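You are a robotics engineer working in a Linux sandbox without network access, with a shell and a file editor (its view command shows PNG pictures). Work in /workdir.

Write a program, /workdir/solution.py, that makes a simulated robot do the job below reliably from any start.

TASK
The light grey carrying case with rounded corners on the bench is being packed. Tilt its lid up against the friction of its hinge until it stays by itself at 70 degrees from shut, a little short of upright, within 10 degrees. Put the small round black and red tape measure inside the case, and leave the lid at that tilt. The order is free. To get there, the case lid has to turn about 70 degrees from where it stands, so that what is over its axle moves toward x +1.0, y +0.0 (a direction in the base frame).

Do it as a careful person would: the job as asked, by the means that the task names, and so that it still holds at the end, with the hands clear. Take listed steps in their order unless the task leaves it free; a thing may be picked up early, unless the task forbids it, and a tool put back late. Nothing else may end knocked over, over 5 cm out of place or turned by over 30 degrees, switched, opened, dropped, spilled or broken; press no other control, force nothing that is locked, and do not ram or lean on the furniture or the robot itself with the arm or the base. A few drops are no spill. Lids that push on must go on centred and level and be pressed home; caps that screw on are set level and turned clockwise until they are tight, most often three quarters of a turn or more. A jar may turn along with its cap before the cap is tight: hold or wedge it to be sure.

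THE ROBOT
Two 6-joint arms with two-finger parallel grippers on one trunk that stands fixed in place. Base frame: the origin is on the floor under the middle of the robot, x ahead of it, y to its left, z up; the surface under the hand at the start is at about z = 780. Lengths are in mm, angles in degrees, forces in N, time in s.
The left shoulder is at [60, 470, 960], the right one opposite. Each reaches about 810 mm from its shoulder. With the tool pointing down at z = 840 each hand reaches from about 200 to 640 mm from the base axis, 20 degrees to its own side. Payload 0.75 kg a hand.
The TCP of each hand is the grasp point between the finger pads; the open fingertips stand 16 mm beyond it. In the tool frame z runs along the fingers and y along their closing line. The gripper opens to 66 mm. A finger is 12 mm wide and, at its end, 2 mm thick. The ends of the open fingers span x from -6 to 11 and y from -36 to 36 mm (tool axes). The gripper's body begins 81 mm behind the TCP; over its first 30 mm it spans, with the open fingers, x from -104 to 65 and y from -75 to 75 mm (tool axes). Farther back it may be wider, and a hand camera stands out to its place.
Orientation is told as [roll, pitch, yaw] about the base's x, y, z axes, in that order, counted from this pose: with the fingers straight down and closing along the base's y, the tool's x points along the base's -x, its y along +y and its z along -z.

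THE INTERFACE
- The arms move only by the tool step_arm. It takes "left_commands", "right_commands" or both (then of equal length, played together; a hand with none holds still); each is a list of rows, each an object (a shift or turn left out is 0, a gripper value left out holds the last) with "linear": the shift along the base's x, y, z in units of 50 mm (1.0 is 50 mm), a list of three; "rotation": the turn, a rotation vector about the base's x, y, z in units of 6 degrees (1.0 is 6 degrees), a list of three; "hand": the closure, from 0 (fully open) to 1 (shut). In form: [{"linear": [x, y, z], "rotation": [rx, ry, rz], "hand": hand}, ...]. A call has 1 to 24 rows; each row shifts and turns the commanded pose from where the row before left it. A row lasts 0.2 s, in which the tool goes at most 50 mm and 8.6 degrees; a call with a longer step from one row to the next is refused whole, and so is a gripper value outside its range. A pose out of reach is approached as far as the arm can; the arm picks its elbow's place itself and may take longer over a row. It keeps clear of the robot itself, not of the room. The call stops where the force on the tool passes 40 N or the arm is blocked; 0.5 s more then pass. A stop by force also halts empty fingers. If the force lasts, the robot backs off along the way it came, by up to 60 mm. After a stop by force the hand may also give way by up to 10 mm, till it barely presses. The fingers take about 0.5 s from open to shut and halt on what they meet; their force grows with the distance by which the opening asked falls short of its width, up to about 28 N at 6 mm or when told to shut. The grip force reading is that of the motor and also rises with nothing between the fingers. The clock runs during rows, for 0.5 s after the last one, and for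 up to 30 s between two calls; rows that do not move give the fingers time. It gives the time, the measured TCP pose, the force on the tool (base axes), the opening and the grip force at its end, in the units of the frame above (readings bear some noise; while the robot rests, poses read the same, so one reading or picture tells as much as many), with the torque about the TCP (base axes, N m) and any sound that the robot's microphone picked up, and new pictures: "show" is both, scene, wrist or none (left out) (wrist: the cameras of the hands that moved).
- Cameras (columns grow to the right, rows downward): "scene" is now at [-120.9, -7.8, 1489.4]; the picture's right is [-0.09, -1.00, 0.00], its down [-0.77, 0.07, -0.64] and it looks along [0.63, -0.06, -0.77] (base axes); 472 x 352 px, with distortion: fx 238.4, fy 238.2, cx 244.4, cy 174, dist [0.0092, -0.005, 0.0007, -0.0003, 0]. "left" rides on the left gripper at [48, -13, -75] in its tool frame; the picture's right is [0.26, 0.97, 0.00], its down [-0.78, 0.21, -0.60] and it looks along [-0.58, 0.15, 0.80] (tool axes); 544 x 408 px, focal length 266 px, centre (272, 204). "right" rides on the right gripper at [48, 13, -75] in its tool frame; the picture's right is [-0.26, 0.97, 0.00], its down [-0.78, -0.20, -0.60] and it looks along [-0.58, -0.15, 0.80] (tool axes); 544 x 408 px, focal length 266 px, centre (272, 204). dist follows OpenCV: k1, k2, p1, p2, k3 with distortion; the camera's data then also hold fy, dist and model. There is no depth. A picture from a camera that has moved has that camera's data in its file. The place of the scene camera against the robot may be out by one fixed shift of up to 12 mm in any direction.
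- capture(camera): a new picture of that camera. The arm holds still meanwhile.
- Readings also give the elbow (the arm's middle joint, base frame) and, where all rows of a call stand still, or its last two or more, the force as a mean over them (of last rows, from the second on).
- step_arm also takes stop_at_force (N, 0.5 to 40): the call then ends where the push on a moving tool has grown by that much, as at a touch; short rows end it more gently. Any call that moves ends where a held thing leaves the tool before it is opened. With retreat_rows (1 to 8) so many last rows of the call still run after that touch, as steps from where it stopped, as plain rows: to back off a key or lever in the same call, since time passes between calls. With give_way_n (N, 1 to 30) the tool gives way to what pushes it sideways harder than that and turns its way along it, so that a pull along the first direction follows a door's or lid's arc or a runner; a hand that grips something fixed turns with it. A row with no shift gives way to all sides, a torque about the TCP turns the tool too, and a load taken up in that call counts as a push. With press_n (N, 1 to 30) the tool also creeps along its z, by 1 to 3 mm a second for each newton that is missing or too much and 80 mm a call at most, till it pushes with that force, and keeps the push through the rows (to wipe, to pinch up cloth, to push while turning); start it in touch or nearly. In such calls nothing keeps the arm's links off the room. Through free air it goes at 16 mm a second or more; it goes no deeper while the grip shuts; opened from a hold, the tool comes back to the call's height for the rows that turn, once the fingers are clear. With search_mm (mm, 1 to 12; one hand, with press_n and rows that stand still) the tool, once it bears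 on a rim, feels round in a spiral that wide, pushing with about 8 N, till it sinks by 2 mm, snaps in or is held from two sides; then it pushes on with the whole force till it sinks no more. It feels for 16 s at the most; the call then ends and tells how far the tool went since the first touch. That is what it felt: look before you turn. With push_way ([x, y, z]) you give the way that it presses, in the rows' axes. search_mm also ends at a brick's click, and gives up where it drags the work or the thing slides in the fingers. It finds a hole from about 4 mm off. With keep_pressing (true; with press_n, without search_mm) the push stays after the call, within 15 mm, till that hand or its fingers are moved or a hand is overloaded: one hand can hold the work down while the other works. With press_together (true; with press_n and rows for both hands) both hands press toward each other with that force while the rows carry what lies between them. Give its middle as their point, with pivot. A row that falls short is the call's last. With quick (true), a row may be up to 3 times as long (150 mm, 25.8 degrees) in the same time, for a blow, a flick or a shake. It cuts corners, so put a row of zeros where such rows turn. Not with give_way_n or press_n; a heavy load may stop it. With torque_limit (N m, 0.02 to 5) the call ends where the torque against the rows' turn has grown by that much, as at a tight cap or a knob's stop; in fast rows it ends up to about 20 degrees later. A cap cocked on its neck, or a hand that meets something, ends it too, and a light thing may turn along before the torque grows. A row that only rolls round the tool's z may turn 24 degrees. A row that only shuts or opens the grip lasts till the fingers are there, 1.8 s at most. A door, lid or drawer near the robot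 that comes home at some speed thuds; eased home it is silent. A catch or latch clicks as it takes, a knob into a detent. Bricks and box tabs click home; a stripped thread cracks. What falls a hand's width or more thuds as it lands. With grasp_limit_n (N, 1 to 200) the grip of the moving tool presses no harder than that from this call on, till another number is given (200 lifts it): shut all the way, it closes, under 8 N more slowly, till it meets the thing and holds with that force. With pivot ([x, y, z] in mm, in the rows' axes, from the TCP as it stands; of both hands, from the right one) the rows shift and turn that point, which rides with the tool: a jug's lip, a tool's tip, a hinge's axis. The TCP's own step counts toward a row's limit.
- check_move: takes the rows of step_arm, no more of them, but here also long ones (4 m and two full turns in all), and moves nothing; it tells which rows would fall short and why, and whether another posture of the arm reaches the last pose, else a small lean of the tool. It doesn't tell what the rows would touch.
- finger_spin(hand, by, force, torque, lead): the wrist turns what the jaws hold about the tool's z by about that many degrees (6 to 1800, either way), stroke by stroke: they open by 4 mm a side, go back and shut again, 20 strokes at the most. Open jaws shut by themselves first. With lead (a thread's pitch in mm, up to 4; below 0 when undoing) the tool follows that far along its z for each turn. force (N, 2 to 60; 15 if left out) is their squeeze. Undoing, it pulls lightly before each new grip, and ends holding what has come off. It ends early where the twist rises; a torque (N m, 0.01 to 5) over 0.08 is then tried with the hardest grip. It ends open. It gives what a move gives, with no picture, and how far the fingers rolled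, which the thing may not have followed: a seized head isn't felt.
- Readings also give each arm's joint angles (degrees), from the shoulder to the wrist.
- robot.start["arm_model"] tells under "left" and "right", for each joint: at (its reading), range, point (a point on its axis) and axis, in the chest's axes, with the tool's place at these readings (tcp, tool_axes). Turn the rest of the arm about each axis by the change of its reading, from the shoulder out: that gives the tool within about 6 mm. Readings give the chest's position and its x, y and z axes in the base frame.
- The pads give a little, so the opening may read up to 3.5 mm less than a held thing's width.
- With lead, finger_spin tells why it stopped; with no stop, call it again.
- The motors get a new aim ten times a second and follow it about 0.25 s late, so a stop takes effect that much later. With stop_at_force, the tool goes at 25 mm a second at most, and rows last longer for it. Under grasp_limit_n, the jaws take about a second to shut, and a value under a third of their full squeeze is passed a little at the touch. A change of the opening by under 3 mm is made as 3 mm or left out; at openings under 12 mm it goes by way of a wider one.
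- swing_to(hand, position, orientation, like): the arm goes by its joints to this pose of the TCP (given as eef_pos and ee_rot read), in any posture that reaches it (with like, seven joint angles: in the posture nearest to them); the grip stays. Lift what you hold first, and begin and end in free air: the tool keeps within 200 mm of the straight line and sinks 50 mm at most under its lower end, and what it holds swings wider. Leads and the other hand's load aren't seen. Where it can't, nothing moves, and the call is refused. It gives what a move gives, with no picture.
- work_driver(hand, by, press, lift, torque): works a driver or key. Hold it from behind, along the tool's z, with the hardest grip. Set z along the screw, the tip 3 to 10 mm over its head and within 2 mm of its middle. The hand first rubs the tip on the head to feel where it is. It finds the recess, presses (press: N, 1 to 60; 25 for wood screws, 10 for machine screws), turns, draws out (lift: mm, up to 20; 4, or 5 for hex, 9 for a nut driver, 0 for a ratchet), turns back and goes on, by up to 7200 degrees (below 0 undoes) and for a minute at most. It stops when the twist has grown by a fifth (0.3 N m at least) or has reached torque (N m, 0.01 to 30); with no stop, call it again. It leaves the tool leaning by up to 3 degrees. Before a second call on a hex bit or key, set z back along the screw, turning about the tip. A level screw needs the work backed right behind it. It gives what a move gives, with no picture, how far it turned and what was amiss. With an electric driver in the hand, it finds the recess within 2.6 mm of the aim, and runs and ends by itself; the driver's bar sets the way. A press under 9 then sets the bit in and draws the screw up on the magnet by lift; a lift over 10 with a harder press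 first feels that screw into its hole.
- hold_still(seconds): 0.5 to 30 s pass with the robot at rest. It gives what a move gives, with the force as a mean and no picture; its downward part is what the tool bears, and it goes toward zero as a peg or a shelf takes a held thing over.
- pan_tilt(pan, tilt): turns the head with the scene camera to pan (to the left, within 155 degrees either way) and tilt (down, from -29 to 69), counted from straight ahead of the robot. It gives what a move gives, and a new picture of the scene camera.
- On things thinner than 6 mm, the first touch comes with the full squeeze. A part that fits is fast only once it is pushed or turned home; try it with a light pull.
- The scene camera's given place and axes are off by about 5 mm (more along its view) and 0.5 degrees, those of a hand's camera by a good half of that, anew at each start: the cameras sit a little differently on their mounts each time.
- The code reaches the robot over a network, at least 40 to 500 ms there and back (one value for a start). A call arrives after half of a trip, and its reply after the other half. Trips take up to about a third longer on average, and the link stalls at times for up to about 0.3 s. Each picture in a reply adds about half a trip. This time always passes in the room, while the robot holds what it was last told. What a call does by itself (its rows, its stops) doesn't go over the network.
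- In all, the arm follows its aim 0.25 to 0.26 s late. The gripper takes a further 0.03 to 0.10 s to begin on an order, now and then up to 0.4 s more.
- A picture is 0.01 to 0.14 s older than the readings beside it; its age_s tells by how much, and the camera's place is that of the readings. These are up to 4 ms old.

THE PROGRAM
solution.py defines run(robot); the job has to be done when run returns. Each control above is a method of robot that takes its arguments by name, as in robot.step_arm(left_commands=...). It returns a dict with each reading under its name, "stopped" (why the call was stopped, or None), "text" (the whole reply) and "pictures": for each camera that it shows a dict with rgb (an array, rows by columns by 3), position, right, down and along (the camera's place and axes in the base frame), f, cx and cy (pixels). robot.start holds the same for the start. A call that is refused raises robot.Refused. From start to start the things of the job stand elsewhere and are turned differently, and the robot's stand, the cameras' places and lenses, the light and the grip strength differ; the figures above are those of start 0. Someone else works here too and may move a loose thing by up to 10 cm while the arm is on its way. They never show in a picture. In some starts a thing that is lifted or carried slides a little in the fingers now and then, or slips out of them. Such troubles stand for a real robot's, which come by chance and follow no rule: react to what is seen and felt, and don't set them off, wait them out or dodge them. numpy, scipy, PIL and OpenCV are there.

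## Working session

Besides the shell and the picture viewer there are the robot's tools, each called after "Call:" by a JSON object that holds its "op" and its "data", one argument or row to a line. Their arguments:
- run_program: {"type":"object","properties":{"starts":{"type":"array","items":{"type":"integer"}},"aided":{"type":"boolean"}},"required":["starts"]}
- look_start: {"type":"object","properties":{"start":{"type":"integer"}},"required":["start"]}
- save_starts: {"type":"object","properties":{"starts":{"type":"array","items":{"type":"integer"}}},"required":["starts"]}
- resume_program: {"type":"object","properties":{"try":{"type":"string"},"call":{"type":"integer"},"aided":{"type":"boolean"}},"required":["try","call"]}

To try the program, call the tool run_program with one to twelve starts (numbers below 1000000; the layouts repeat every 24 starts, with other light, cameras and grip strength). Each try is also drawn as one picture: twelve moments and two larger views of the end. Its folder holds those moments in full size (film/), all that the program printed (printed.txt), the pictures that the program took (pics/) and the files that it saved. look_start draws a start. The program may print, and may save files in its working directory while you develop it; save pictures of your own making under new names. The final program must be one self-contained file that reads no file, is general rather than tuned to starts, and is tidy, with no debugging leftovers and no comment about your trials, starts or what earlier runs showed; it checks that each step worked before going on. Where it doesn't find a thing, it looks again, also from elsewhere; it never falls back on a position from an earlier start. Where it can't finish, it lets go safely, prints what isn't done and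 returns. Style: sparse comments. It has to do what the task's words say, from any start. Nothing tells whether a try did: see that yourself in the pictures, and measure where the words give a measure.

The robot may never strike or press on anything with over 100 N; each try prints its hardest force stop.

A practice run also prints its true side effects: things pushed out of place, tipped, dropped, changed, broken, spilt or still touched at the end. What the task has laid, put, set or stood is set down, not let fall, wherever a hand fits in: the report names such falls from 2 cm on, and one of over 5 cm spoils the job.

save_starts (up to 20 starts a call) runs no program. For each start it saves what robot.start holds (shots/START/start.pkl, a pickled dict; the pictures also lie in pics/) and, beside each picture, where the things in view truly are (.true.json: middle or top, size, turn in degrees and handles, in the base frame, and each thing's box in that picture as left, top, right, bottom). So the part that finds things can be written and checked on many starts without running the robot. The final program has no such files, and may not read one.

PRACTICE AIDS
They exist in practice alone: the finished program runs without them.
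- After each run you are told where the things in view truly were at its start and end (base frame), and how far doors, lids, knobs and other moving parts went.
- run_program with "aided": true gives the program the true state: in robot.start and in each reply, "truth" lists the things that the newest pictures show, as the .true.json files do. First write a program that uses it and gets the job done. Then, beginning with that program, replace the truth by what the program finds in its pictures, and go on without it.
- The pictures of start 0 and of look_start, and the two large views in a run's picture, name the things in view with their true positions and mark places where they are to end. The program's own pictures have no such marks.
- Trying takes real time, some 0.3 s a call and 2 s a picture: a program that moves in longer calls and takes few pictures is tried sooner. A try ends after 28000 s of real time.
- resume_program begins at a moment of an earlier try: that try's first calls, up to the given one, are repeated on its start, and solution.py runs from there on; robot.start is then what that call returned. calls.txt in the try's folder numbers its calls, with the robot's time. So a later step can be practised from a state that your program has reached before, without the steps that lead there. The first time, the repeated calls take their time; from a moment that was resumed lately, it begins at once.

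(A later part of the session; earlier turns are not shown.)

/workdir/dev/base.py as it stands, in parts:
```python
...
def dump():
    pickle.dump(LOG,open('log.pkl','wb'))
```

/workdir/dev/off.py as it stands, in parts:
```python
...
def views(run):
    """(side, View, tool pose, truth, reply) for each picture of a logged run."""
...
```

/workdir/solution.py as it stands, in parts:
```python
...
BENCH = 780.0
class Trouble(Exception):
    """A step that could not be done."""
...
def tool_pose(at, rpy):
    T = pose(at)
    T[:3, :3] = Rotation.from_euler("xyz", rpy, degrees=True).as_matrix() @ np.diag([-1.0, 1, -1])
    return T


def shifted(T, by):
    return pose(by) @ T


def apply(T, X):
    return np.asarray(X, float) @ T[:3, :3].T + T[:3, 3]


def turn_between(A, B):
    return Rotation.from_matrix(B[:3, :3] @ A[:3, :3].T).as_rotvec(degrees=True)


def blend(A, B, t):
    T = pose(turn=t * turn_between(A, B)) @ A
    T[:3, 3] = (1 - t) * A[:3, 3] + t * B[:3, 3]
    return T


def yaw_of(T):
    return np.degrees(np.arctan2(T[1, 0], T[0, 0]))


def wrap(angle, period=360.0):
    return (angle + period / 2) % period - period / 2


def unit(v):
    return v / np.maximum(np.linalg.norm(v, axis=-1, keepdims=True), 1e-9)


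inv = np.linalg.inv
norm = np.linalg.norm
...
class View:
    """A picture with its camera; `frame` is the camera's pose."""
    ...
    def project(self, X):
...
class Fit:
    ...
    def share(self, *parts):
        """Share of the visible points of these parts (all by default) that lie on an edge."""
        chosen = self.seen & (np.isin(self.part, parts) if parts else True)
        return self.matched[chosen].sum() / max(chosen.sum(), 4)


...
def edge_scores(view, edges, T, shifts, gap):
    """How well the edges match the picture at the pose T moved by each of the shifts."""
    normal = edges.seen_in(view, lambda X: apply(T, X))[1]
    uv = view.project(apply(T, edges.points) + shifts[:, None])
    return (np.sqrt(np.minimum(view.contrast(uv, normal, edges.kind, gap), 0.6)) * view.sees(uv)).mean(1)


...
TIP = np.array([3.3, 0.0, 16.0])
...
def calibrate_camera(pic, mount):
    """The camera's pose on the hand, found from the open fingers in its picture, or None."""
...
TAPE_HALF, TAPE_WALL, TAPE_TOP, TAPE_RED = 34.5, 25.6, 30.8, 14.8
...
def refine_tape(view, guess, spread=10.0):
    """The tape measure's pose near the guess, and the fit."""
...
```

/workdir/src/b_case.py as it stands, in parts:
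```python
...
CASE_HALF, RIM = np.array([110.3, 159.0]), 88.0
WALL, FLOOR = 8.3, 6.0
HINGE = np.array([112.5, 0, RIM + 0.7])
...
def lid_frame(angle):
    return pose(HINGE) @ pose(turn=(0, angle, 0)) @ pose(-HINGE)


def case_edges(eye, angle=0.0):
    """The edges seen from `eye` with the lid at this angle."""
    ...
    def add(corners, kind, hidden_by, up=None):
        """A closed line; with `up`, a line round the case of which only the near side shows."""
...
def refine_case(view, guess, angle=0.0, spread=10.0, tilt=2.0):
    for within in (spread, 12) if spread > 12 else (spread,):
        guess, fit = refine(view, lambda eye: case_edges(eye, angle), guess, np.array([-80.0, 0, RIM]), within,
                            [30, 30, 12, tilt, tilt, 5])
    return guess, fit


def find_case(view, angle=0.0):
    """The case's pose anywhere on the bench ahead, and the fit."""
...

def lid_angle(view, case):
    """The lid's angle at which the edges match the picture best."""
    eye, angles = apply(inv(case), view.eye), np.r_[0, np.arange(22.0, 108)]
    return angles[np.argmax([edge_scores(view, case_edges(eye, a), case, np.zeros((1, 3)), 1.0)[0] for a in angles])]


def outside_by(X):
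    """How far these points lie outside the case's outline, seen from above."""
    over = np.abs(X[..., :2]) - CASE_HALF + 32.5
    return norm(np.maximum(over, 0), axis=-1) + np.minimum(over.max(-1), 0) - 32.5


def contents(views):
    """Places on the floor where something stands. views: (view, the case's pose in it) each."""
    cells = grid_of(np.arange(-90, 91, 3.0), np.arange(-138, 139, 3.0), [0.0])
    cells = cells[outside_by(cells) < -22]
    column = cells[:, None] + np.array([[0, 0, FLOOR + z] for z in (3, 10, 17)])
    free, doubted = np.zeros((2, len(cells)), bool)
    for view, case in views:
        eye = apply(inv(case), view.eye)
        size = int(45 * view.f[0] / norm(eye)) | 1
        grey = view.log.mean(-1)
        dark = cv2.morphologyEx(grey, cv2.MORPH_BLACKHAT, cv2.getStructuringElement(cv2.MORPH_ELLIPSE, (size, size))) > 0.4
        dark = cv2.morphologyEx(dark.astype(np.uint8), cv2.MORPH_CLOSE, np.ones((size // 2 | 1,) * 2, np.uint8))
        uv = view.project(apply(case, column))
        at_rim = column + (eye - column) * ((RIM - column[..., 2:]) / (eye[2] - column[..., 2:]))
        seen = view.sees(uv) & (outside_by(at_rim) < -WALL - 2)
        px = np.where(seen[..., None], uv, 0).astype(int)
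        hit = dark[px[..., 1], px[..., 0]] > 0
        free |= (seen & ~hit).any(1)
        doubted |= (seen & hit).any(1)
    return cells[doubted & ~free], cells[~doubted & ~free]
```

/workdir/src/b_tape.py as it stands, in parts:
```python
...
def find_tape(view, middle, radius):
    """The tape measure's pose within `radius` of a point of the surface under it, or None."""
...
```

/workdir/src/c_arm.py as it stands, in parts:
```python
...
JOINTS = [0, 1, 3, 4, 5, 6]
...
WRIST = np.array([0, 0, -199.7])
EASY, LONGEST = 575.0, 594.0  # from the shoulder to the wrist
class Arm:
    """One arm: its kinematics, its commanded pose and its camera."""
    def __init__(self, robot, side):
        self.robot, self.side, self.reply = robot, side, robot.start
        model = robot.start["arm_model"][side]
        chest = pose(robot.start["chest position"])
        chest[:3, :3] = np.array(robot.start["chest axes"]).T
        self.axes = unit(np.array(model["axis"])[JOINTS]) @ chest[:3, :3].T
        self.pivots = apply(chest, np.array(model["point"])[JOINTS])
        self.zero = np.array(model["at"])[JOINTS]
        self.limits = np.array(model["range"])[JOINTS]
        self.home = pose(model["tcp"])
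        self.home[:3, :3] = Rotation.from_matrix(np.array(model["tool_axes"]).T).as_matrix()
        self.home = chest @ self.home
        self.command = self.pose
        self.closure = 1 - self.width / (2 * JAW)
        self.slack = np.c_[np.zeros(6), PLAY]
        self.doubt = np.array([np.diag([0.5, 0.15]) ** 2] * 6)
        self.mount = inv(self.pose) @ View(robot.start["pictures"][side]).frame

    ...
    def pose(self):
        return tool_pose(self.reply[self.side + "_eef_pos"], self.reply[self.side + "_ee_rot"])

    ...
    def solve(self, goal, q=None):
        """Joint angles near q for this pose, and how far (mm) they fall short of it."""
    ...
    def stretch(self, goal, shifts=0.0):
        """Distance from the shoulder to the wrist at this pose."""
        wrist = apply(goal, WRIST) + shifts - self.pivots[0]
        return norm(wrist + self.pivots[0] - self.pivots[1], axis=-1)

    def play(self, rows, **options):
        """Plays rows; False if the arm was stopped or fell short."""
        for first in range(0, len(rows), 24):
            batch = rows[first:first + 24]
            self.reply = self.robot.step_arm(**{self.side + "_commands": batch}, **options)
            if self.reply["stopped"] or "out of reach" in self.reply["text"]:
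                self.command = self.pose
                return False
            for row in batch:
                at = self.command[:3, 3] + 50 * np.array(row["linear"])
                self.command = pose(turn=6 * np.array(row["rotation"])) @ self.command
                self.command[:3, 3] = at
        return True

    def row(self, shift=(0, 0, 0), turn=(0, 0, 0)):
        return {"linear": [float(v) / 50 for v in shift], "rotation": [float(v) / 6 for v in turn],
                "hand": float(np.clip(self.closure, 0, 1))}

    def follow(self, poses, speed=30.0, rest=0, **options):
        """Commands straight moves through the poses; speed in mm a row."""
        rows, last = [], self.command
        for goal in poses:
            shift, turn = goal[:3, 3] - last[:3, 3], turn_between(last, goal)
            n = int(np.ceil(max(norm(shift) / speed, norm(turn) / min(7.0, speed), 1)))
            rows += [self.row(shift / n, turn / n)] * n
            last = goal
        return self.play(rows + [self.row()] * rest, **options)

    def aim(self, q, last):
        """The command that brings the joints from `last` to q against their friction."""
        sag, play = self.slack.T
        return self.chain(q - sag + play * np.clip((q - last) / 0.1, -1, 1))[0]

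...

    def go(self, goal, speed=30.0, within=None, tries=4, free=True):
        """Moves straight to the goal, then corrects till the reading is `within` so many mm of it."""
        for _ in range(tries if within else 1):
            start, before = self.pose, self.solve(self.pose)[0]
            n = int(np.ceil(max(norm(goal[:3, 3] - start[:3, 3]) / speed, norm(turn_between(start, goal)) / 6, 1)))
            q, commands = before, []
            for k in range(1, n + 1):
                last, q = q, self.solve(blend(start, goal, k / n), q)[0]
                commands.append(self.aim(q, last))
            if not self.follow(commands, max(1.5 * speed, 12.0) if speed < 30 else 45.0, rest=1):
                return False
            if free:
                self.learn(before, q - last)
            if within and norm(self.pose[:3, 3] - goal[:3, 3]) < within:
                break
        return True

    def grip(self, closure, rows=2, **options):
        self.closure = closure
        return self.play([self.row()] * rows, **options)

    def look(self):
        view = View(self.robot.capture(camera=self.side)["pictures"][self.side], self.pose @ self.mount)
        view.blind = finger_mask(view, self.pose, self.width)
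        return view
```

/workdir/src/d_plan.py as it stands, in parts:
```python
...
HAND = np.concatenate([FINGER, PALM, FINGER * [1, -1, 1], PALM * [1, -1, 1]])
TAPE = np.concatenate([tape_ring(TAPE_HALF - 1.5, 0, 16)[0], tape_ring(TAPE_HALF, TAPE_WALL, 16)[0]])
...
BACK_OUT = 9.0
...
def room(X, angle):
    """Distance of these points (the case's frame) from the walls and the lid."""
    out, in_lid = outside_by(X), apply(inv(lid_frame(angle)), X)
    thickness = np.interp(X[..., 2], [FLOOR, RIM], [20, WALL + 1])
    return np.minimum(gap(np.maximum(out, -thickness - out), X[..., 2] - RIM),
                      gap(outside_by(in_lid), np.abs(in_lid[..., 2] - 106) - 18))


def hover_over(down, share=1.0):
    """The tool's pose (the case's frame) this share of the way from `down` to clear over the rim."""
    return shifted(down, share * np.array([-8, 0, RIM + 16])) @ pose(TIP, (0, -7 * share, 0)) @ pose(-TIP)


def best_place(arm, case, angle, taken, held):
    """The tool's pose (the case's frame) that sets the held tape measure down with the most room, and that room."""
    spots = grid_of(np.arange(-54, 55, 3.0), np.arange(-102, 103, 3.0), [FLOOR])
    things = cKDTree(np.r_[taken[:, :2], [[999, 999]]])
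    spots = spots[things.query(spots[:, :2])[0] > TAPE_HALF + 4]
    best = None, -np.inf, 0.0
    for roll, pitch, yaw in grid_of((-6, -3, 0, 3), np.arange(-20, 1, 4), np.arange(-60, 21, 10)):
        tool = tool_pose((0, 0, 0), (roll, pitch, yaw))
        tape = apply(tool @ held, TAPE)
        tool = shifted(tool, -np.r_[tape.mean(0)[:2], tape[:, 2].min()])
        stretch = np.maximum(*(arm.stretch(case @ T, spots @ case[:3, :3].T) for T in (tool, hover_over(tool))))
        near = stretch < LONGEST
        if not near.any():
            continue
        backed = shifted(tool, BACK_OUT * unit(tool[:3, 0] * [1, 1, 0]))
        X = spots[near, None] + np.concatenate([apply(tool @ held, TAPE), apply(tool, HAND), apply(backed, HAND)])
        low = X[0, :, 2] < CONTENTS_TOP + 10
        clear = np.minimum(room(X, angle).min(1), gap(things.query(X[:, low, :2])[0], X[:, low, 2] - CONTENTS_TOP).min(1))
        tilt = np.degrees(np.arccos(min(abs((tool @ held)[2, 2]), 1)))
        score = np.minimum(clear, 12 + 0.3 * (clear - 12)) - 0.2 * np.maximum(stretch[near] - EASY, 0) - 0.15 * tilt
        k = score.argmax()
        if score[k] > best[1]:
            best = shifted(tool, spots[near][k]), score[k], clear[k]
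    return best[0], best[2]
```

```bash
cd /workdir; python3 - <<'E'
s=open('/workdir/src/c_arm.py').read()
s=s.replace('''        wrist = apply(goal, WRIST) + shifts - self.pivots[0]
        return norm(wrist + self.pivots[0] - self.pivots[1], axis=-1)
''','''        return norm(apply(goal, WRIST) + shifts - self.pivots[1], axis=-1)

    def reaches(self, *goals):
        q = self.joints
        for goal in goals:
            q, short = self.solve(goal, q)
            if short > 1 or self.stretch(goal) > LONGEST:
                return False
        return True
''')
old=s[s.index("    def go(self"):s.index("            if free:")]
new='''    def go(self, goal, speed=30.0, within=None, tries=4, free=True):
        """Moves straight to the goal, then corrects till the reading is `within` so many mm of it."""
        for _ in range(tries if within else 1):
            start, before = self.pose, self.solve(self.pose)[0]
            n = int(np.ceil(max(norm(goal[:3, 3] - start[:3, 3]) / speed, norm(turn_between(start, goal)) / 6, 1)))
            q, commands = before, []
            for k in range(1, n + 1):
                last, q = q, self.solve(blend(start, goal, k / n), q)[0]
                commands.append(self.aim(q, last))
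            self.follow(commands, np.clip(1.5 * speed, 12.0, 45.0))
'''
s=s.replace(old,new)
s=s.replace('''                break
        return True

    def grip''','''                break

    def grip''')
old=s[s.index("    def play(self"):s.index("            for row in batch")]
new='''    def play(self, rows):
        for first in range(0, len(rows), 24):
            batch = rows[first:first + 24]
            self.reply = self.robot.step_arm(**{self.side + "_commands": batch})
            if self.reply["stopped"] or "out of reach" in self.reply["text"]:
                self.command = self.pose
                raise Trouble(f"the {self.side} arm stopped: {self.reply['stopped'] or 'out of reach'}")
'''
s=s.replace(old,new)
s=s.replace('''                self.command[:3, 3] = at
        return True
''','''                self.command[:3, 3] = at
''')
s=s.replace("def follow(self, poses, speed=30.0, rest=0, **options):","def follow(self, poses, speed):")
s=s.replace("        return self.play(rows + [self.row()] * rest, **options)","        self.play(rows + [self.row()])")
s=s.replace('''    def grip(self, closure, rows=2, **options):
        self.closure = closure
        return self.play([self.row()] * rows, **options)
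''','''    def grip(self, closure):
        self.closure = closure
        self.play([self.row()] * 4)

    def calibrate(self, pic):
        mount = calibrate_camera(pic, self.mount)
        if mount is not None:
            self.mount = mount
        return mount is not None
''')
s+="\n"
open('/workdir/src/c_arm.py','w').write(s)

s=open('/workdir/src/d_plan.py').read()
s=s.replace('''def best_place(''','''def set_on(spot, tool, held):
    """The tool's pose, turned like `tool`, that rests the held tape measure on this spot."""
    tape = apply(tool @ held, TAPE)
    return shifted(tool, spot - np.r_[tape.mean(0)[:2], tape[:, 2].min()])


def backed_out(tool, by=BACK_OUT):
    return shifted(tool, by * unit(tool[:3, 0] * [1, 1, 0]))


def best_place(''')
s=s.replace('''        tool = tool_pose((0, 0, 0), (roll, pitch, yaw))
        tape = apply(tool @ held, TAPE)
        tool = shifted(tool, -np.r_[tape.mean(0)[:2], tape[:, 2].min()])
''','''        tool = set_on(np.zeros(3), tool_pose((0, 0, 0), (roll, pitch, yaw)), held)
''')
s=s.replace('''        backed = shifted(tool, BACK_OUT * unit(tool[:3, 0] * [1, 1, 0]))
        X = spots[near, None] + np.concatenate([apply(tool @ held, TAPE), apply(tool, HAND), apply(backed, HAND)])
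''','''        X = spots[near, None] + np.r_[apply(tool @ held, TAPE), apply(tool, HAND), apply(backed_out(tool), HAND)]
''')
s=s.replace('''"""The tool's pose (the case's frame) that sets the held tape measure down with the most room, and that room."""''','''"""The spot on the floor and the tool's pose (the case's frame) with the most room to set the tape measure down."""''')
s=s.replace("best = None, -np.inf, 0.0","best, best_score = None, -np.inf")
s=s.replace('''        if score[k] > best[1]:
            best = shifted(tool, spots[near][k]), score[k], clear[k]
    return best[0], best[2]
''','''        if clear[k] > 2 and score[k] > best_score:
            best, best_score = (spots[near][k], shifted(tool, spots[near][k])), score[k]
    if best is None:
        raise Trouble("no free place in the case is within reach")
    return best
''')
open('/workdir/src/d_plan.py','w').write(s)
E
cat > src/e_job.py <<'E'
# ---------------------------------------------------------------- the job

GOAL = 70.0
HOOK = np.array([-1.4, 0, 16])
# The fingertips' way under the lip: angle about the hinge, distance from it, and the hand's pitch.
LIFT = ((0, 222, -60), (3, 219, -62), (7, 216, -70), (12, 212, -78), (20, 207, -78), (30, 202, -75), (45, 202, -70),
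        (58, 202, -66), (66, 202, -64), (GOAL + 4.5, 202, -62))
GRIP_HEIGHT, GRIP_LEAN = 10.0, -8.0
CARRY_HEIGHT = RIM + 45


def levelled(T, anchor):
    return pose(apply(T, anchor), (0, 0, yaw_of(T))) @ pose(-np.array(anchor, float))


def at_lid(case, yaw, angle, radius, pitch, height=-6.7):
    """The tool's pose with its fingertips `radius` from the hinge and `height` over the plane of a lid at this angle."""
    tip = apply(lid_frame(angle), HINGE + [-radius, 0, height])
    return levelled(case, (-CASE_HALF[0], 0, RIM)) @ tool_pose(tip, (0, pitch, yaw)) @ pose(-HOOK)


def at_tape(tape, back, height):
    """The tool's pose with its fingertips behind the tape measure's middle and over its underside."""
    return tape @ tool_pose((-back, 0, height), (0, GRIP_LEAN, 0)) @ pose(-TIP)


class Job:
    def __init__(self, robot):
        self.robot = robot
        self.left, self.right = Arm(robot, "left"), Arm(robot, "right")
        self.scene = self.case = self.taken = self.held = self.picked_at = None
        self.angle, self.packed = 0.0, False

    def park(self, arm):
        side = 1 if arm is self.left else -1
        goal = tool_pose((300, 400 * side, 1150), (0, 0, -15 * side))
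        if norm(arm.pose[:3, 3] - goal[:3, 3]) > 100:
            arm.go(goal)

    def prepare(self):
        for arm in (self.left, self.right):
            self.park(arm)
            if arm.calibrate(self.robot.start["pictures"][arm.side]):
                continue
            for pitch in (-15, -35, 10):
                arm.go(tool_pose(arm.pose[:3, 3], (0, pitch, 0)))
                if arm.calibrate(self.robot.capture(camera=arm.side)["pictures"][arm.side]):
                    break

    def survey(self):
        """Finds the case and its lid's angle with the head's camera."""
        for pan, tilt in ((0, 48), (-14, 42), (14, 54), (-28, 50)):
            self.scene = View(self.robot.pan_tilt(pan=pan, tilt=tilt)["pictures"]["scene"])
            found = []
            for angle in (0.0, GOAL):
                case, fit = find_case(self.scene, angle)
                for _ in range(2):
                    angle, score = lid_angle(self.scene, case)
                    case, fit = refine_case(self.scene, case, angle, 8, 0.7)
                note("survey", case[:3, 3], yaw_of(case), angle, score, fit.share())
                if fit.share() > 0.5:
                    found.append((score, case, angle))
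            if found:
                _, self.case, self.angle = max(found, key=lambda f: f[0])
                return
        raise Trouble("the case is not to be seen")

    def see_case(self, view, spread):
        case, fit = refine_case(view, self.case, self.angle, spread)
        note("case", case[:3, 3], turn_between(np.eye(4), case), fit.share(), fit.seen.sum())
        if fit.share() < 0.6:
            raise Trouble("the case is not where it was")
        self.case = case

    # ------------------------------------------------------------ the lid

    def lift_lid(self):
        """Hooks the shut lid under its lip and tilts it up."""
        ways = [(arm, yaw) for arm, yaw in ((self.right, 12), (self.right, 25), (self.left, -12), (self.left, -25))
                if arm.reaches(*(at_lid(self.case, yaw, *step) for step in LIFT))]
        if not ways:
            raise Trouble("the lid is out of reach")
        arm, yaw = ways[0]
        angle = 0.0
        try:
            arm.go(at_lid(self.case, yaw, 0, 312, -40, 70))
            self.see_case(arm.look(), 30)
            for radius, speed, within, spread in ((277, 30, None, 12), (242, 15, 1.5, 6), (234, 6, 1.5, 4)):
                arm.go(at_lid(self.case, yaw, 0, radius, -60), speed, within)
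                self.see_case(arm.look(), spread)
                note("hook", apply(inv(self.case) @ arm.pose, HOOK))
            arm.grip(0.92)
            for angle, radius, pitch in LIFT:
                arm.go(at_lid(self.case, yaw, angle, radius, pitch), 4 if angle < 15 else 10, free=False)
            self.angle = GOAL
        finally:
            if angle > 60:
                arm.go(at_lid(self.case, yaw, 58, 227, -62, -20), 10)
            else:
                arm.go(at_lid(self.case, yaw, angle, 280, -60), 10)
            arm.grip(0)
            arm.go(levelled(self.case, (0, 0, 0)) @ tool_pose((-160, -5 * yaw, 300), (0, -30, yaw)))
            self.park(arm)

    # ------------------------------------------------------------ the tape measure

    def inspect(self):
        """Looks into the open case: is the tape measure there, and where is there room?"""
        views, self.packed = [], False
        for at, pitch, spread in (((-115, 188, 220), -10, 30), ((-75, 110, 170), -12, 12)):
            self.left.go(levelled(self.case, (0, 0, 0)) @ tool_pose(at, (0, pitch, -50)))
            view = self.left.look()
            self.see_case(view, spread)
            views.append((view, self.case))
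            tape = find_tape(view, apply(self.case, (0, 0, FLOOR)), 130)
            if tape is not None and outside_by((inv(self.case) @ tape)[:3, 3]) < -TAPE_HALF:
                note("inside", (inv(self.case) @ tape)[:3, 3])
                self.packed = True
                return
        self.taken = np.concatenate(contents(views))
        note("contents", [len(c) for c in contents(views)])

    def spot_tape(self):
        """The tape measure's pose on the bench, as the left hand sees it."""
        places = [(x, y, BENCH) for x, y in ((390, 160), (380, 280), (340, 30), (510, 220), (480, 350), (330, -90))]
        seen = find_tape(self.scene, np.array([400, 100, BENCH]), 280)
        for place in ([] if seen is None else [(*seen[:2, 3], BENCH)]) + places:
            self.left.go(tool_pose(np.add(place, (-60, 60, 170)), (0, 0, -45)))
            tape = find_tape(self.left.look(), np.array(place), 140)
            note("spot", place, None if tape is None else tape[:3, 3])
            if tape is not None:
                return tape
        raise Trouble("the tape measure is not to be seen")

    def best_side(self, tape):
        """The tape measure's frame, turned so that x is the best way for the fingers to slide onto it."""
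        choices = []
        for turn in (0, 90, 180, 270):
            turned = tape @ pose(turn=(0, 0, turn))
            poses = [at_tape(turned, 34, 110), at_tape(turned, 34, GRIP_HEIGHT), at_tape(turned, 9, GRIP_HEIGHT)]
            twist = abs(wrap(yaw_of(turned) + 30))
            clear = min(room(apply(inv(self.case) @ T, HAND), self.angle).min() for T in poses)
            if twist < 135 and clear > 2 and self.left.reaches(*poses):
                choices.append((min(clear, 15) - 0.03 * twist - (6 if turn % 180 else 0), turned))
        if not choices:
            raise Trouble("the fingers find no room at the tape measure")
        return max(choices, key=lambda c: c[0])[1]

    def see_tape(self, tape, spread, view=None, tilt=2.0):
        tape, fit = refine_tape(view or self.left.look(), tape, spread, tilt)
        note("tape", tape[:3, 3], "tip", apply(inv(tape) @ self.left.pose, TIP),
             turn_between(at_tape(np.eye(4), 0, 0), inv(tape) @ self.left.pose), fit.share())
        if fit.share() < 0.65:
            raise Trouble("the tape measure is not where it was")
        return tape

    def pick(self):
        """The tape measure is as wide as the jaws open, so they come down behind its middle and slide onto it."""
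        arm = self.left
        tape = self.best_side(self.spot_tape())
        arm.go(at_tape(tape, 25, 110))
        tape = self.see_tape(tape, 15)
        for back, height, speed, within in ((34, 45, 15, 1.5), (34, GRIP_HEIGHT, 8, 1.5), (22, GRIP_HEIGHT, 4, 1.0)):
            arm.go(at_tape(tape, back, height), speed, within, 3)
            tape = self.see_tape(tape, 6)
        for _ in range(3):
            arm.go(at_tape(tape, 9, GRIP_HEIGHT), 4)
            tape = self.see_tape(tape, 8)
            if apply(inv(tape) @ arm.pose, TIP)[0] > -14.5:
                break
        self.picked_at = arm.pose
        self.held = inv(arm.pose) @ tape
        arm.grip(1)
        self.carry(shifted(arm.pose, (0, 0, 20)), 8)
        self.see_held()

    def carry(self, goal, speed=20.0, **options):
        try:
            self.left.go(goal, speed, **options)
        finally:
            if self.left.width < 50:
                self.held = None
        if self.held is None:
            raise Trouble("the tape measure is not in the hand")

    def see_held(self):
        """Finds how the tape measure sits in the hand; gives the picture with it masked."""
        arm = self.left
        view = arm.look()
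        tape = self.see_tape(arm.pose @ self.held, 12, view, 8.0)
        self.held = inv(arm.pose) @ tape
        outline = view.project(apply(tape, TAPE * [1.1, 1.1, 1.3]))
        cv2.fillConvexPoly(view.blind, cv2.convexHull(outline.astype(np.int32)), 1)
        return view

    def gate(self, tool):
        """A pose off the case's near left corner, turned like `tool` (the case's frame)."""
        return levelled(self.case, (0, 0, 0)) @ shifted(tool, np.array([-120, 190, CARRY_HEIGHT + 16]) - tool[:3, 3])

    def put_in(self):
        arm = self.left
        spot, down = best_place(arm, self.case, self.angle, self.taken, self.held)
        self.carry(shifted(arm.pose, (0, 0, max(self.case[2, 3] + CARRY_HEIGHT + 16 - arm.pose[2, 3], 0))))
        self.carry(self.gate(hover_over(down)))
        self.see_case(self.see_held(), 25)
        self.carry(self.case @ hover_over(set_on(spot, down, self.held)))
        self.see_case(self.see_held(), 10)
        spot, down = best_place(arm, self.case, self.angle, self.taken, self.held)
        note("place", spot, Rotation.from_matrix(down[:3, :3] @ np.diag([-1, 1, -1])).as_euler("xyz", degrees=True), arm.stretch(self.case @ down))
        self.carry(self.case @ hover_over(down), 10)
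        self.carry(self.case @ hover_over(down, 0.42), 10, within=2.5, tries=2)
        self.see_case(self.see_held(), 5)
        down = set_on(spot, down, self.held)
        self.carry(self.case @ hover_over(down, 0.12), 8, within=2.5, tries=2)
        self.carry(self.case @ shifted(down, (0, 0, -3)), 4, free=False)
        note("down", (inv(self.case) @ arm.pose)[:3, 3] - down[:3, 3])
        self.let_go()
        arm.go(self.case @ hover_over(backed_out(down), 0.4), 8)
        arm.go(self.case @ hover_over(backed_out(down), 1.2), 15)
        arm.look()

    def let_go(self):
        arm = self.left
        tape, self.held = arm.pose @ self.held, None
        arm.grip(0)
        tape = self.see_tape(tape, 10, tilt=8.0)
        arm.go(backed_out(arm.pose), 4, free=False)
        tape = self.see_tape(tape, 10, tilt=8.0)

    def withdraw(self):
        """Lifts the left hand clear of the bench and the case."""
        arm = self.left
        height = BENCH + CARRY_HEIGHT + 30
        if arm.pose[2, 3] < height:
            arm.go(shifted(arm.pose, (0, 0, height - arm.pose[2, 3])), 15)
        if self.held is None:
            arm.grip(0)
            self.park(arm)

    def advance(self):
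        """Looks how things stand and does the next step; True once nothing is left to do."""
        self.survey()
        if self.angle == 0:
            self.lift_lid()
            return False
        self.inspect()
        if not self.packed:
            self.pick()
            self.put_in()
        self.withdraw()
        return self.packed


def run(robot):
    job = Job(robot)
    job.prepare()
    for _ in range(4):
        try:
            if job.advance():
                print(f"Done: the tape measure is in the case and the lid stands at {job.angle:.0f} degrees.")
                return
        except Trouble as trouble:
            print("Trying again:", trouble)
            return
E
python3 - <<'E'
s=open('/workdir/src/b_case.py').read()
old=s[s.index("def lid_angle"):s.index("def outside_by")]
new='''def lid_angle(view, case):
    """The lid's angle at which the edges match the picture best, and how well. Barely open, a lid falls shut."""
    eye, angles = apply(inv(case), view.eye), np.r_[0, np.arange(22.0, 108)]
    scores = [edge_scores(view, case_edges(eye, angle), case, np.zeros((1, 3)), 1.0)[0] for angle in angles]
    return angles[np.argmax(scores)], max(scores)


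'''
open('/workdir/src/b_case.py','w').write(s.replace(old,new))
E
cat > dev/logwrap.py <<'E'

# ---- development only
import pickle
np.set_printoptions(precision=1,suppress=True,linewidth=200)
LOG=[];TRUTH={};FULL=open('full.txt','w')
def note(*a):
    t=' '.join(str(round(float(x),2)) if isinstance(x,(float,np.floating)) else str(x) for x in a)
    print('[%d]'%(len(LOG)-1),t,file=FULL,flush=True)
_print=print
def print(*a,**k):
    _print(*a,**k)
    if 'file' not in k: _print('>>>',*a,file=FULL,flush=True)
class Logged:
    def __init__(s,r):
        s.r=r;s.start=r.start;s.Refused=r.Refused;LOG.append(('start',r.start));s.upd(r.start)
    def upd(s,r):
        for t in r.get('truth') or []:
            o=TRUTH.get(t['name']);TRUTH[t['name']+'']=t
            if t['name'] in('tape measure','grey carrying case','case lid'):
                key=lambda t:(t.get('centre'),t.get('yaw'),t.get('tilt'),t.get('now'))
                if o is None or key(o)!=key(t): note('   TRUE',t['name'],*key(t))
    def __getattr__(s,n):
        def f(**k):
            L=getattr(s.r,n)(**k);LOG.append(((n,k),L))
            for side in('left','right'):
                if side+'_commands' in k or k.get('hand')==side:
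                    note('    t',L.get('time'),side[0],L.get(side+'_eef_pos'),L.get(side+'_ee_rot'),'F',L.get(side+'_contact_force'),'w',L.get(side+'_width'),L.get(side+'_grip_force'),'q',[round(L[side+'_joint angles'][i]) for i in JOINTS],L['stopped'] or '',[l for l in L['text'].split('\n') if not l.startswith(('left_','right_','time','chest','head','left joints','right joints'))] or '')
            s.upd(L)
            return L
        return f
_run=run
def run(robot):
    try: _run(Logged(robot))
    finally: pickle.dump(LOG,open('log.pkl','wb'))
E
cat > build.sh <<'E'
#!/bin/sh
cd /workdir; cat src/[a-y]_*.py "$@" dev/logwrap.py > solution.py; python3 -m py_compile solution.py
E
chmod +x build.sh; ./build.sh; tail -c 300 src/c_arm.py
```

```text
   if mount is not None:
            self.mount = mount
        return mount is not None

    def look(self):
        view = View(self.robot.capture(camera=self.side)["pictures"][self.side], self.pose @ self.mount)
        view.blind = finger_mask(view, self.pose, self.width)
        return view
```

Call:
{"op": "run_program", "data": {
  "starts": [0],
  "aided": true
}}

```text
start 0: the program ran to its end; ended at 141 s after 60 calls; force stops 0; side effects: tape measure is still touched; picture: runs/010_start0/film.png
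truly, at the start (base frame, mm): case lid middle [492.0, -90.0, 894.0], turned to -0.0 degrees (shut 0.0, open 105.0); tape measure middle [337.0, 144.0, 795.0], turned -155.0 degrees; regulator lead middle [370.0, 407.0, 782.0]; receiver module middle [371.0, 368.0, 784.0], turned 120.0 degrees; antistatic bag middle [431.0, 540.0, 786.0], turned 180.0 degrees; antistatic bag middle [460.0, 497.0, 788.0], turned 180.0 degrees; grey carrying case middle [483.0, -90.0, 824.0], turned 0.0 degrees; voltage regulator middle [447.0, 376.0, 784.0], turned 160.0 degrees; receiver lead middle [365.0, 302.0, 782.0]
truly, at the end (base frame, mm): case lid middle [596.0, -89.0, 982.0], turned to 70.6 degrees (shut 0.0, open 105.0); tape measure middle [473.0, -24.0, 846.0], turned -179.0 degrees; grey carrying case top [497.0, -88.0, 786.0], turned -1.0 degrees; grey carrying case middle [487.0, -88.0, 824.0], turned -1.0 degrees; brushless motor middle [496.0, -98.0, 803.0], turned 55.0 degrees; brushless motor middle [465.0, -167.0, 803.0], turned 15.0 degrees; short ruler middle [504.0, 134.0, 781.0], turned -166.0 degrees; battery strap middle [339.0, 197.0, 781.0], its own corners [[382.0, 180.0, 781.0], [306.0, 229.0, 781.0], [296.0, 216.0, 779.0], [372.0, 167.0, 781.0]], 100% lying open; silver hex driver middle [462.0, 234.0, 790.0], turned -14.0 degrees; fuselage shell middle [655.0, -292.0, 848.0], turned -152.0 degrees; three-way socket wrench middle [439.0, 316.0, 788.0], turned 112.0 degrees; receiver lead middle [365.0, 302.0, 782.0]; receiver module middle [371.0, 368.0, 784.0], turned 120.0 degrees; regulator lead middle [370.0, 407.0, 782.0]
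truly, parts that move: case lid turns from 0 (shut) to 105 (open) degrees: -0 at the start, -0 to 70.6 on the way, 70.6 at the end
Trying again: the case is not where it was
```

```bash
cd /workdir; cut -c1-200 runs/010_start0/full.txt; ls runs/010_start0/pics | tail -12
```

```text
[0]    TRUE case lid [492.0, -90.0, 894.0] None None -0.0
[0]    TRUE tape measure [337.0, 144.0, 795.0] -155.0 0 None
[0]    TRUE grey carrying case [483.0, -90.0, 824.0] 0.0 0 None
[1]     t 2.4 r [297.8, -400.3, 1153.9] [0.7, -0.5, 15.1] F [10.2, 4.3, 9.1] w 65.9 0.0 q [16, -19, 91, 1, 107, 1]  
[2] survey [514.8 -87.2 779.4] -0.14 0.0 0.42 0.82
[2] survey [545.8 -88.2 789.2] -0.06 76.0 0.28 0.39
[3]     t 19.0 r [295.8, -92.2, 937.6] [-1.3, -39.4, 13.7] F [-4.3, -14.0, -0.5] w 65.9 0.1 q [72, 10, 110, -48, 49, 88]  
[4] case [488.  -88.1 773.6] [-0.5  1.1  1.4] 0.88 496
[5]     t 22.7 r [309.6, -105.6, 858.1] [-3.2, -59.6, 15.8] F [2.1, 4.1, 4.8] w 65.9 0.0 q [76, 24, 123, -93, 51, 139]  
[6] case [ 490.9 -100.1  772.2] [-2.   1.2 -0.4] 0.82 422
[6] hook [-168.8   -6.2   75.2]
[7]     t 25.6 r [348.0, -100.6, 862.1] [-0.8, -59.7, 12.7] F [-4.6, -10.5, 4.6] w 65.9 0.1 q [70, 25, 120, -96, 48, 138]  
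[8]     t 26.9 r [348.6, -99.5, 861.7] [0.5, -59.7, 11.2] F [-3.6, -12.5, 4.3] w 65.9 0.1 q [70, 25, 119, -96, 48, 138]  
[9]     t 28.1 r [349.8, -99.3, 863.8] [0.8, -60.3, 10.7] F [1.4, -0.9, -3.8] w 65.9 0.0 q [70, 25, 119, -96, 48, 138]  
[10] case [490.2 -99.9 773.1] [-1.9  1.3 -0.4] 0.87 398
[10] hook [-128.    -0.1   81.2]
[11]     t 31.1 r [357.1, -99.5, 864.7] [1.4, -60.4, 10.1] F [-5.6, -9.8, 4.5] w 65.9 0.1 q [69, 25, 119, -97, 48, 138]  
[12] case [490.  -99.2 773.4] [-1.9  1.3 -0.1] 0.86 399
[12] hook [-120.5   -0.2   81.9]
[13]     t 34.3 r [357.5, -98.6, 864.7] [1.0, -60.3, 10.6] F [-3.3, -12.1, 4.2] w 5.9 0.1 q [69, 25, 118, -97, 47, 138]  
[14]     t 36.0 r [368.5, -96.7, 862.4] [1.0, -60.2, 11.3] F [-5.7, -11.2, 3.7] w 5.9 0.1 q [68, 26, 118, -98, 46, 138]  
[15]     t 37.9 r [368.4, -97.6, 867.4] [0.5, -61.2, 12.0] F [1.5, 11.0, -11.1] w 5.5 0.0 q [68, 26, 118, -99, 47, 138]  
[15]    TRUE case lid [493.0, -90.0, 896.0] None None 1.1
[16]     t 40.3 r [370.7, -97.8, 882.2] [-1.1, -69.5, 13.6] F [0.9, 5.2, 4.1] w 5.5 0.1 q [69, 27, 119, -107, 55, 145]  
[16]    TRUE case lid [495.0, -90.0, 904.0] None None 5.1
[17]     t 42.5 r [376.9, -96.4, 897.9] [-1.8, -77.3, 14.2] F [-5.1, -1.6, 3.9] w 5.9 0.0 q [69, 28, 119, -112, 62, 149]  
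[17]    TRUE case lid [499.0, -90.0, 912.0] None None 9.4
[17]    TRUE grey carrying case [484.0, -90.0, 824.0] 0.0 0 None
[18]     t 44.6 r [388.1, -94.2, 927.0] [0.7, -78.0, 12.0] F [-10.1, -3.9, -8.7] w 5.5 0.1 q [68, 25, 118, -112, 60, 145]  
[18]    TRUE case lid [507.0, -90.0, 927.0] None None 17.8
[19]     t 46.6 r [406.5, -90.7, 964.7] [1.2, -75.2, 12.3] F [-9.2, -1.3, -6.7] w 5.2 0.0 q [65, 19, 115, -108, 52, 135]  
[19]    TRUE case lid [522.0, -88.0, 944.0] None None 28.6
[19]    TRUE grey carrying case [487.0, -88.0, 824.0] -1.0 0 None
[20]     t 48.9 r [437.8, -89.3, 1010.1] [2.1, -70.4, 11.5] F [-6.5, 1.1, -6.6] w 5.2 0.0 q [60, 15, 107, -95, 43, 117]  
[20]    TRUE case lid [544.0, -89.0, 963.0] None None 43.0
[21]     t 51.0 r [479.1, -96.0, 1036.3] [1.8, -65.8, 10.9] F [-11.2, -12.0, -2.4] w 5.9 0.0 q [54, 15, 98, -79, 38, 97]  
[21]    TRUE case lid [567.0, -89.0, 975.0] None None 55.7
[22]     t 52.8 r [503.1, -95.3, 1049.0] [1.6, -63.8, 11.2] F [-11.3, -12.4, -2.9] w 5.5 0.1 q [51, 17, 91, -70, 36, 86]  
[22]    TRUE case lid [580.0, -89.0, 979.0] None None 62.8
[23]     t 54.6 r [530.9, -95.8, 1059.1] [1.7, -61.9, 11.1] F [-14.0, -13.1, -5.1] w 5.5 0.0 q [48, 20, 84, -60, 36, 74]  
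[23]    TRUE case lid [595.0, -89.0, 982.0] None None 70.6
[24]     t 57.6 r [454.4, -96.2, 1049.1] [0.5, -61.6, 12.3] F [10.4, 14.0, 0.4] w 5.9 0.1 q [56, 12, 97, -68, 41, 87]  
[24]    TRUE case lid [596.0, -89.0, 982.0] None None 70.6
[25]     t 60.1 r [454.4, -96.3, 1049.2] [0.7, -61.7, 12.0] F [0.8, -0.5, 1.0] w 65.9 0.1 q [56, 12, 97, -68, 41, 87]  
[26]     t 62.4 r [329.1, -158.0, 1080.1] [0.7, -30.0, 11.7] F [1.3, -2.4, -8.6] w 65.9 0.1 q [59, -4, 96, -23, 68, 52]  
[27]     t 65.3 r [301.4, -399.4, 1150.8] [0.7, 0.6, 14.3] F [-10.5, -3.2, -12.4] w 65.9 0.1 q [16, -18, 91, 1, 107, 2]  
[28]    TRUE grey carrying case None -1.0 None None
[28] survey [543.9 -82.  758.4] -0.62 73.0 0.46 0.69
[28] survey [519.8 -85.  780.5] -0.7 69.0 0.5 0.76
[29]     t 82.0 l [404.7, 105.3, 993.7] [-0.3, -9.2, -50.4] F [-11.6, 13.4, -4.4] w 65.9 0.1 q [46, 23, 72, 1, 77, -4]  
[29]    TRUE grey carrying case [487.0, -88.0, 824.0] -1.0 0 None
[30]    TRUE grey carrying case None -1.0 None None
[30]    TRUE grey carrying case [487.0, -88.0, 824.0] -1.0 0 None
[30] case [502.9 -77.3 774.9] [1.5 0.7 0.4] 0.75 534
[31]     t 87.7 l [426.8, 32.7, 939.7] [0.1, -11.7, -50.1] F [-14.0, 18.0, -2.2] w 65.9 0.1 q [50, 38, 57, 0, 74, 0]  
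[31]    TRUE grey carrying case None -1.0 None None
[31]    TRUE grey carrying case [487.0, -88.0, 824.0] -1.0 0 None
[32]    TRUE grey carrying case None -1.0 None None
[32]    TRUE grey carrying case [487.0, -88.0, 824.0] -1.0 0 None
[32] case [503.7 -80.7 774.3] [ 1.5 -0.5  0.5] 0.75 416
[32] contents [187, 850]
[33]     t 94.7 l [294.3, 202.8, 954.7] [-0.1, -0.9, -44.7] F [10.0, -11.3, -1.7] w 65.9 0.1 q [49, 2, 108, 0, 69, 4]  
[33]    TRUE grey carrying case None -1.0 None None
[33]    TRUE grey carrying case [487.0, -88.0, 824.0] -1.0 0 None
[34]    TRUE grey carrying case None -1.0 None None
[34]    TRUE grey carrying case [487.0, -88.0, 824.0] -1.0 0 None
[34] spot (np.float64(352.02522366535453), np.float64(147.3943035696919), 780.0) [341.6 153.7 778.1]
[35]     t 100.8 l [319.4, 141.9, 903.5] [1.7, -8.9, 25.1] F [-7.5, 12.0, -0.9] w 65.9 0.1 q [56, 17, 98, -10, 66, 85]  
[35]    TRUE grey carrying case None -1.0 None None
[35]    TRUE grey carrying case [487.0, -88.0, 824.0] -1.0 0 None
[36]    TRUE grey carrying case None -1.0 None None
[36]    TRUE grey carrying case [487.0, -88.0, 824.0] -1.0 0 None
[36] tape [341.7 150.4 781.5] tip [-22.5   4.7 106. ] [ 0.5  0.2 -0.5] 0.91
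[37]     t 103.5 l [309.5, 136.9, 842.5] [2.1, -9.1, 25.8] F [1.6, -1.9, 6.1] w 65.9 0.1 q [58, 23, 102, -11, 56, 90]  
[37]    TRUE grey carrying case None -1.0 None None
[37]    TRUE grey carrying case [487.0, -88.0, 824.0] -1.0 0 None
[38]     t 104.8 l [312.7, 133.4, 841.9] [0.8, -9.4, 25.7] F [3.6, -8.2, 2.0] w 65.9 0.1 q [58, 23, 102, -11, 55, 90]  
[38]    TRUE grey carrying case None -1.0 None None
[38]    TRUE grey carrying case [487.0, -88.0, 824.0] -1.0 0 None
[39]     t 106.1 l [311.9, 135.0, 841.8] [1.2, -9.3, 25.5] F [1.4, -3.8, -5.2] w 65.9 0.0 q [58, 23, 102, -11, 55, 90]  
[39]    TRUE grey carrying case None -1.0 None None
[39]    TRUE grey carrying case [487.0, -88.0, 824.0] -1.0 0 None
[40]    TRUE grey carrying case None -1.0 None None
[40]    TRUE grey carrying case [487.0, -88.0, 824.0] -1.0 0 None
[40] tape [340.3 148.5 781.6] tip [-31.4   1.   44.4] [ 0.3 -0.3  0.2] 0.99
[41]     t 108.9 l [311.2, 135.3, 806.0] [1.2, -9.2, 25.5] F [1.4, -2.6, 6.2] w 65.9 0.2 q [58, 27, 104, -12, 50, 91]  
[41]    TRUE grey carrying case None -1.0 None None
[41]    TRUE grey carrying case [487.0, -88.0, 824.0] -1.0 0 None
[42]     t 110.4 l [310.6, 133.5, 805.0] [0.8, -8.8, 25.3] F [7.1, -10.9, -6.3] w 65.9 0.0 q [58, 27, 104, -12, 49, 90]  
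[42]    TRUE grey carrying case None -1.0 None None
[42]    TRUE grey carrying case [487.0, -88.0, 824.0] -1.0 0 None
[43]     t 111.7 l [310.8, 135.1, 805.5] [1.2, -9.0, 25.1] F [3.5, -5.2, -8.3] w 65.9 0.1 q [58, 27, 104, -12, 50, 90]  
[43]    TRUE grey carrying case None -1.0 None None
[43]    TRUE grey carrying case [487.0, -88.0, 824.0] -1.0 0 None
[44]    TRUE grey carrying case None -1.0 None None
[44]    TRUE grey carrying case [487.0, -88.0, 824.0] -1.0 0 None
[44] tape [339.7 147.7 781.6] tip [-32.1   1.5   8.1] [ 0.4 -0.  -0.1] 1.0
[45]     t 114.0 l [321.1, 138.6, 807.3] [0.8, -9.2, 25.4] F [-2.4, 1.7, -2.7] w 65.9 0.1 q [56, 27, 103, -12, 50, 89]  
[45]    TRUE grey carrying case None -1.0 None None
[45]    TRUE grey carrying case [487.0, -88.0, 824.0] -1.0 0 None
[46]    TRUE grey carrying case None -1.0 None None
[46]    TRUE grey carrying case [487.0, -88.0, 824.0] -1.0 0 None
[46] tape [339.6 147.5 781.5] tip [-21.1   0.3   9.9] [-0.1 -0.1  0.1] 1.0
[47]     t 116.5 l [330.1, 143.5, 807.9] [0.7, -9.2, 25.1] F [-10.5, 8.5, 4.1] w 65.9 0.1 q [55, 27, 103, -12, 49, 88]  
[47]    TRUE tape measure [338.0, 146.0, 795.0] -153.0 0 None
[47]    TRUE grey carrying case None -1.0 None None
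[47]    TRUE grey carrying case [487.0, -88.0, 824.0] -1.0 0 None
[48]    TRUE tape measure [339.0, 146.0, 795.0] -153.0 0 None
[48]    TRUE grey carrying case None -1.0 None None
[48]    TRUE grey carrying case [487.0, -88.0, 824.0] -1.0 0 None
[48] tape [341.3 149.3 781.3] tip [-13.1   0.4  10.5] [-0.2 -0.1 -2.4] 1.0
[49]     t 118.8 l [331.2, 144.0, 807.8] [0.7, -9.2, 25.1] F [-8.3, 8.9, 4.0] w 65.1 27.4 q [55, 27, 103, -12, 49, 88]  
[49]    TRUE tape measure [339.0, 146.0, 796.0] -153.0 0 None
[49]    TRUE grey carrying case None -1.0 None None
[49]    TRUE grey carrying case [487.0, -88.0, 824.0] -1.0 0 None
[50]     t 120.6 l [331.7, 144.9, 823.5] [1.0, -9.3, 25.1] F [0.2, 0.8, -12.4] w 65.1 27.0 q [54, 26, 102, -12, 52, 87]  
[50]    TRUE tape measure [340.0, 147.0, 811.0] -153.0 0 None
[50]    TRUE grey carrying case None -1.0 None None
[50]    TRUE grey carrying case [487.0, -88.0, 824.0] -1.0 0 None
[51]    TRUE grey carrying case None -1.0 None None
[51]    TRUE grey carrying case [487.0, -88.0, 824.0] -1.0 0 None
[51] tape [342.6 150.6 797. ] tip [-12.8   0.5  10.5] [-0.1 -0.2 -2.4] 0.97
[52]     t 124.5 l [331.6, 146.5, 924.1] [1.0, -9.2, 24.9] F [0.7, -1.4, -11.3] w 65.1 26.8 q [54, 16, 96, -10, 68, 83]  
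[52]    TRUE tape measure [339.0, 148.0, 912.0] -154.0 0 None
[52]    TRUE grey carrying case None -1.0 None None
[52]    TRUE grey carrying case [487.0, -88.0, 824.0] -1.0 0 None
[53]     t 126.6 l [384.2, 110.8, 921.3] [-6.0, -22.8, 1.5] F [1.4, -2.3, 3.3] w 65.1 26.6 q [54, 18, 97, -20, 49, 65]  
[53]    TRUE tape measure [396.0, 108.0, 913.0] -178.0 16 None
[53]    TRUE grey carrying case None -1.0 None None
[53]    TRUE grey carrying case [487.0, -88.0, 824.0] -1.0 0 None
[54]    TRUE grey carrying case None -1.0 None None
[54]    TRUE grey carrying case [487.0, -88.0, 824.0] -1.0 0 None
[54] tape [402.4 108.4 898.5] tip [-12.8   0.5  10.4] [-0.2 -0.1 -2.4] 0.96
[54] case [507.  -83.1 776.2] [ 1.2 -0.6  0.3] 0.7 228
[55]     t 131.5 l [452.0, -28.2, 913.0] [-4.8, -23.4, 0.1] F [-18.3, 28.7, -5.8] w 65.1 27.2 q [57, 53, 37, -17, 74, 59]  
[55]    TRUE tape measure [464.0, -31.0, 904.0] -180.0 16 None
[55]    TRUE grey carrying case None -1.0 None None
[55]    TRUE grey carrying case [487.0, -88.0, 824.0] -1.0 0 None
[56]    TRUE grey carrying case None -1.0 None None
[56]    TRUE grey carrying case [487.0, -88.0, 824.0] -1.0 0 None
[56] tape [470.4 -30.4 890.3] tip [-12.8   0.5  10.5] [-0.2 -0.2 -2.5] 0.94
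[56] case [511.  -81.2 777.1] [1.1 0.1 1.1] 0.79 154
[56] place [-30.  60.   6.] [ -6. -16.  -0.] 592.48
[57]     t 136.0 l [457.6, -23.7, 918.8] [-5.3, -22.9, 1.6] F [-6.4, 8.2, -9.1] w 65.1 26.8 q [56, 53, 36, -17, 75, 59]  
[57]    TRUE tape measure [470.0, -26.0, 910.0] -178.0 15 None
[57]    TRUE grey carrying case None -1.0 None None
[57]    TRUE grey carrying case [487.0, -88.0, 824.0] -1.0 0 None
[58]     t 138.8 l [463.8, -21.2, 855.4] [-4.7, -19.1, 1.1] F [-17.9, 24.3, -0.4] w 65.1 26.9 q [55, 58, 38, -14, 70, 58]  
[58]    TRUE tape measure [475.0, -24.0, 846.0] -179.0 12 None
[58]    TRUE grey carrying case None -1.0 None None
[58]    TRUE grey carrying case [487.0, -88.0, 824.0] -1.0 0 None
[59]     t 140.3 l [461.6, -21.4, 854.9] [-4.7, -18.4, 0.7] F [3.9, -6.3, -7.8] w 65.1 27.5 q [55, 58, 37, -13, 71, 57]  
[59]    TRUE tape measure [473.0, -24.0, 845.0] -179.0 11 None
[59]    TRUE grey carrying case None -1.0 None None
[59]    TRUE grey carrying case [487.0, -88.0, 824.0] -1.0 0 None
[60]    TRUE tape measure [473.0, -24.0, 846.0] -179.0 11 None
[60]    TRUE grey carrying case None -1.0 None None
[60]    TRUE grey carrying case [487.0, -88.0, 824.0] -1.0 0 None
[60] tape [477.8 -23.4 830.8] tip [-12.7   0.4  10.4] [-0.2 -0.3 -2.4] 1.0
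[60] case [521.7 -62.  771.9] [-0.5 -2.5 -6.3] 0.58 386
>>> Trying again: the case is not where it was
060_left.json
060_left.png
062_left.json
062_left.png
066_left.json
066_left.png
069_left.json
069_left.png
072_left.json
072_left.png
077_left.json
077_left.png
```

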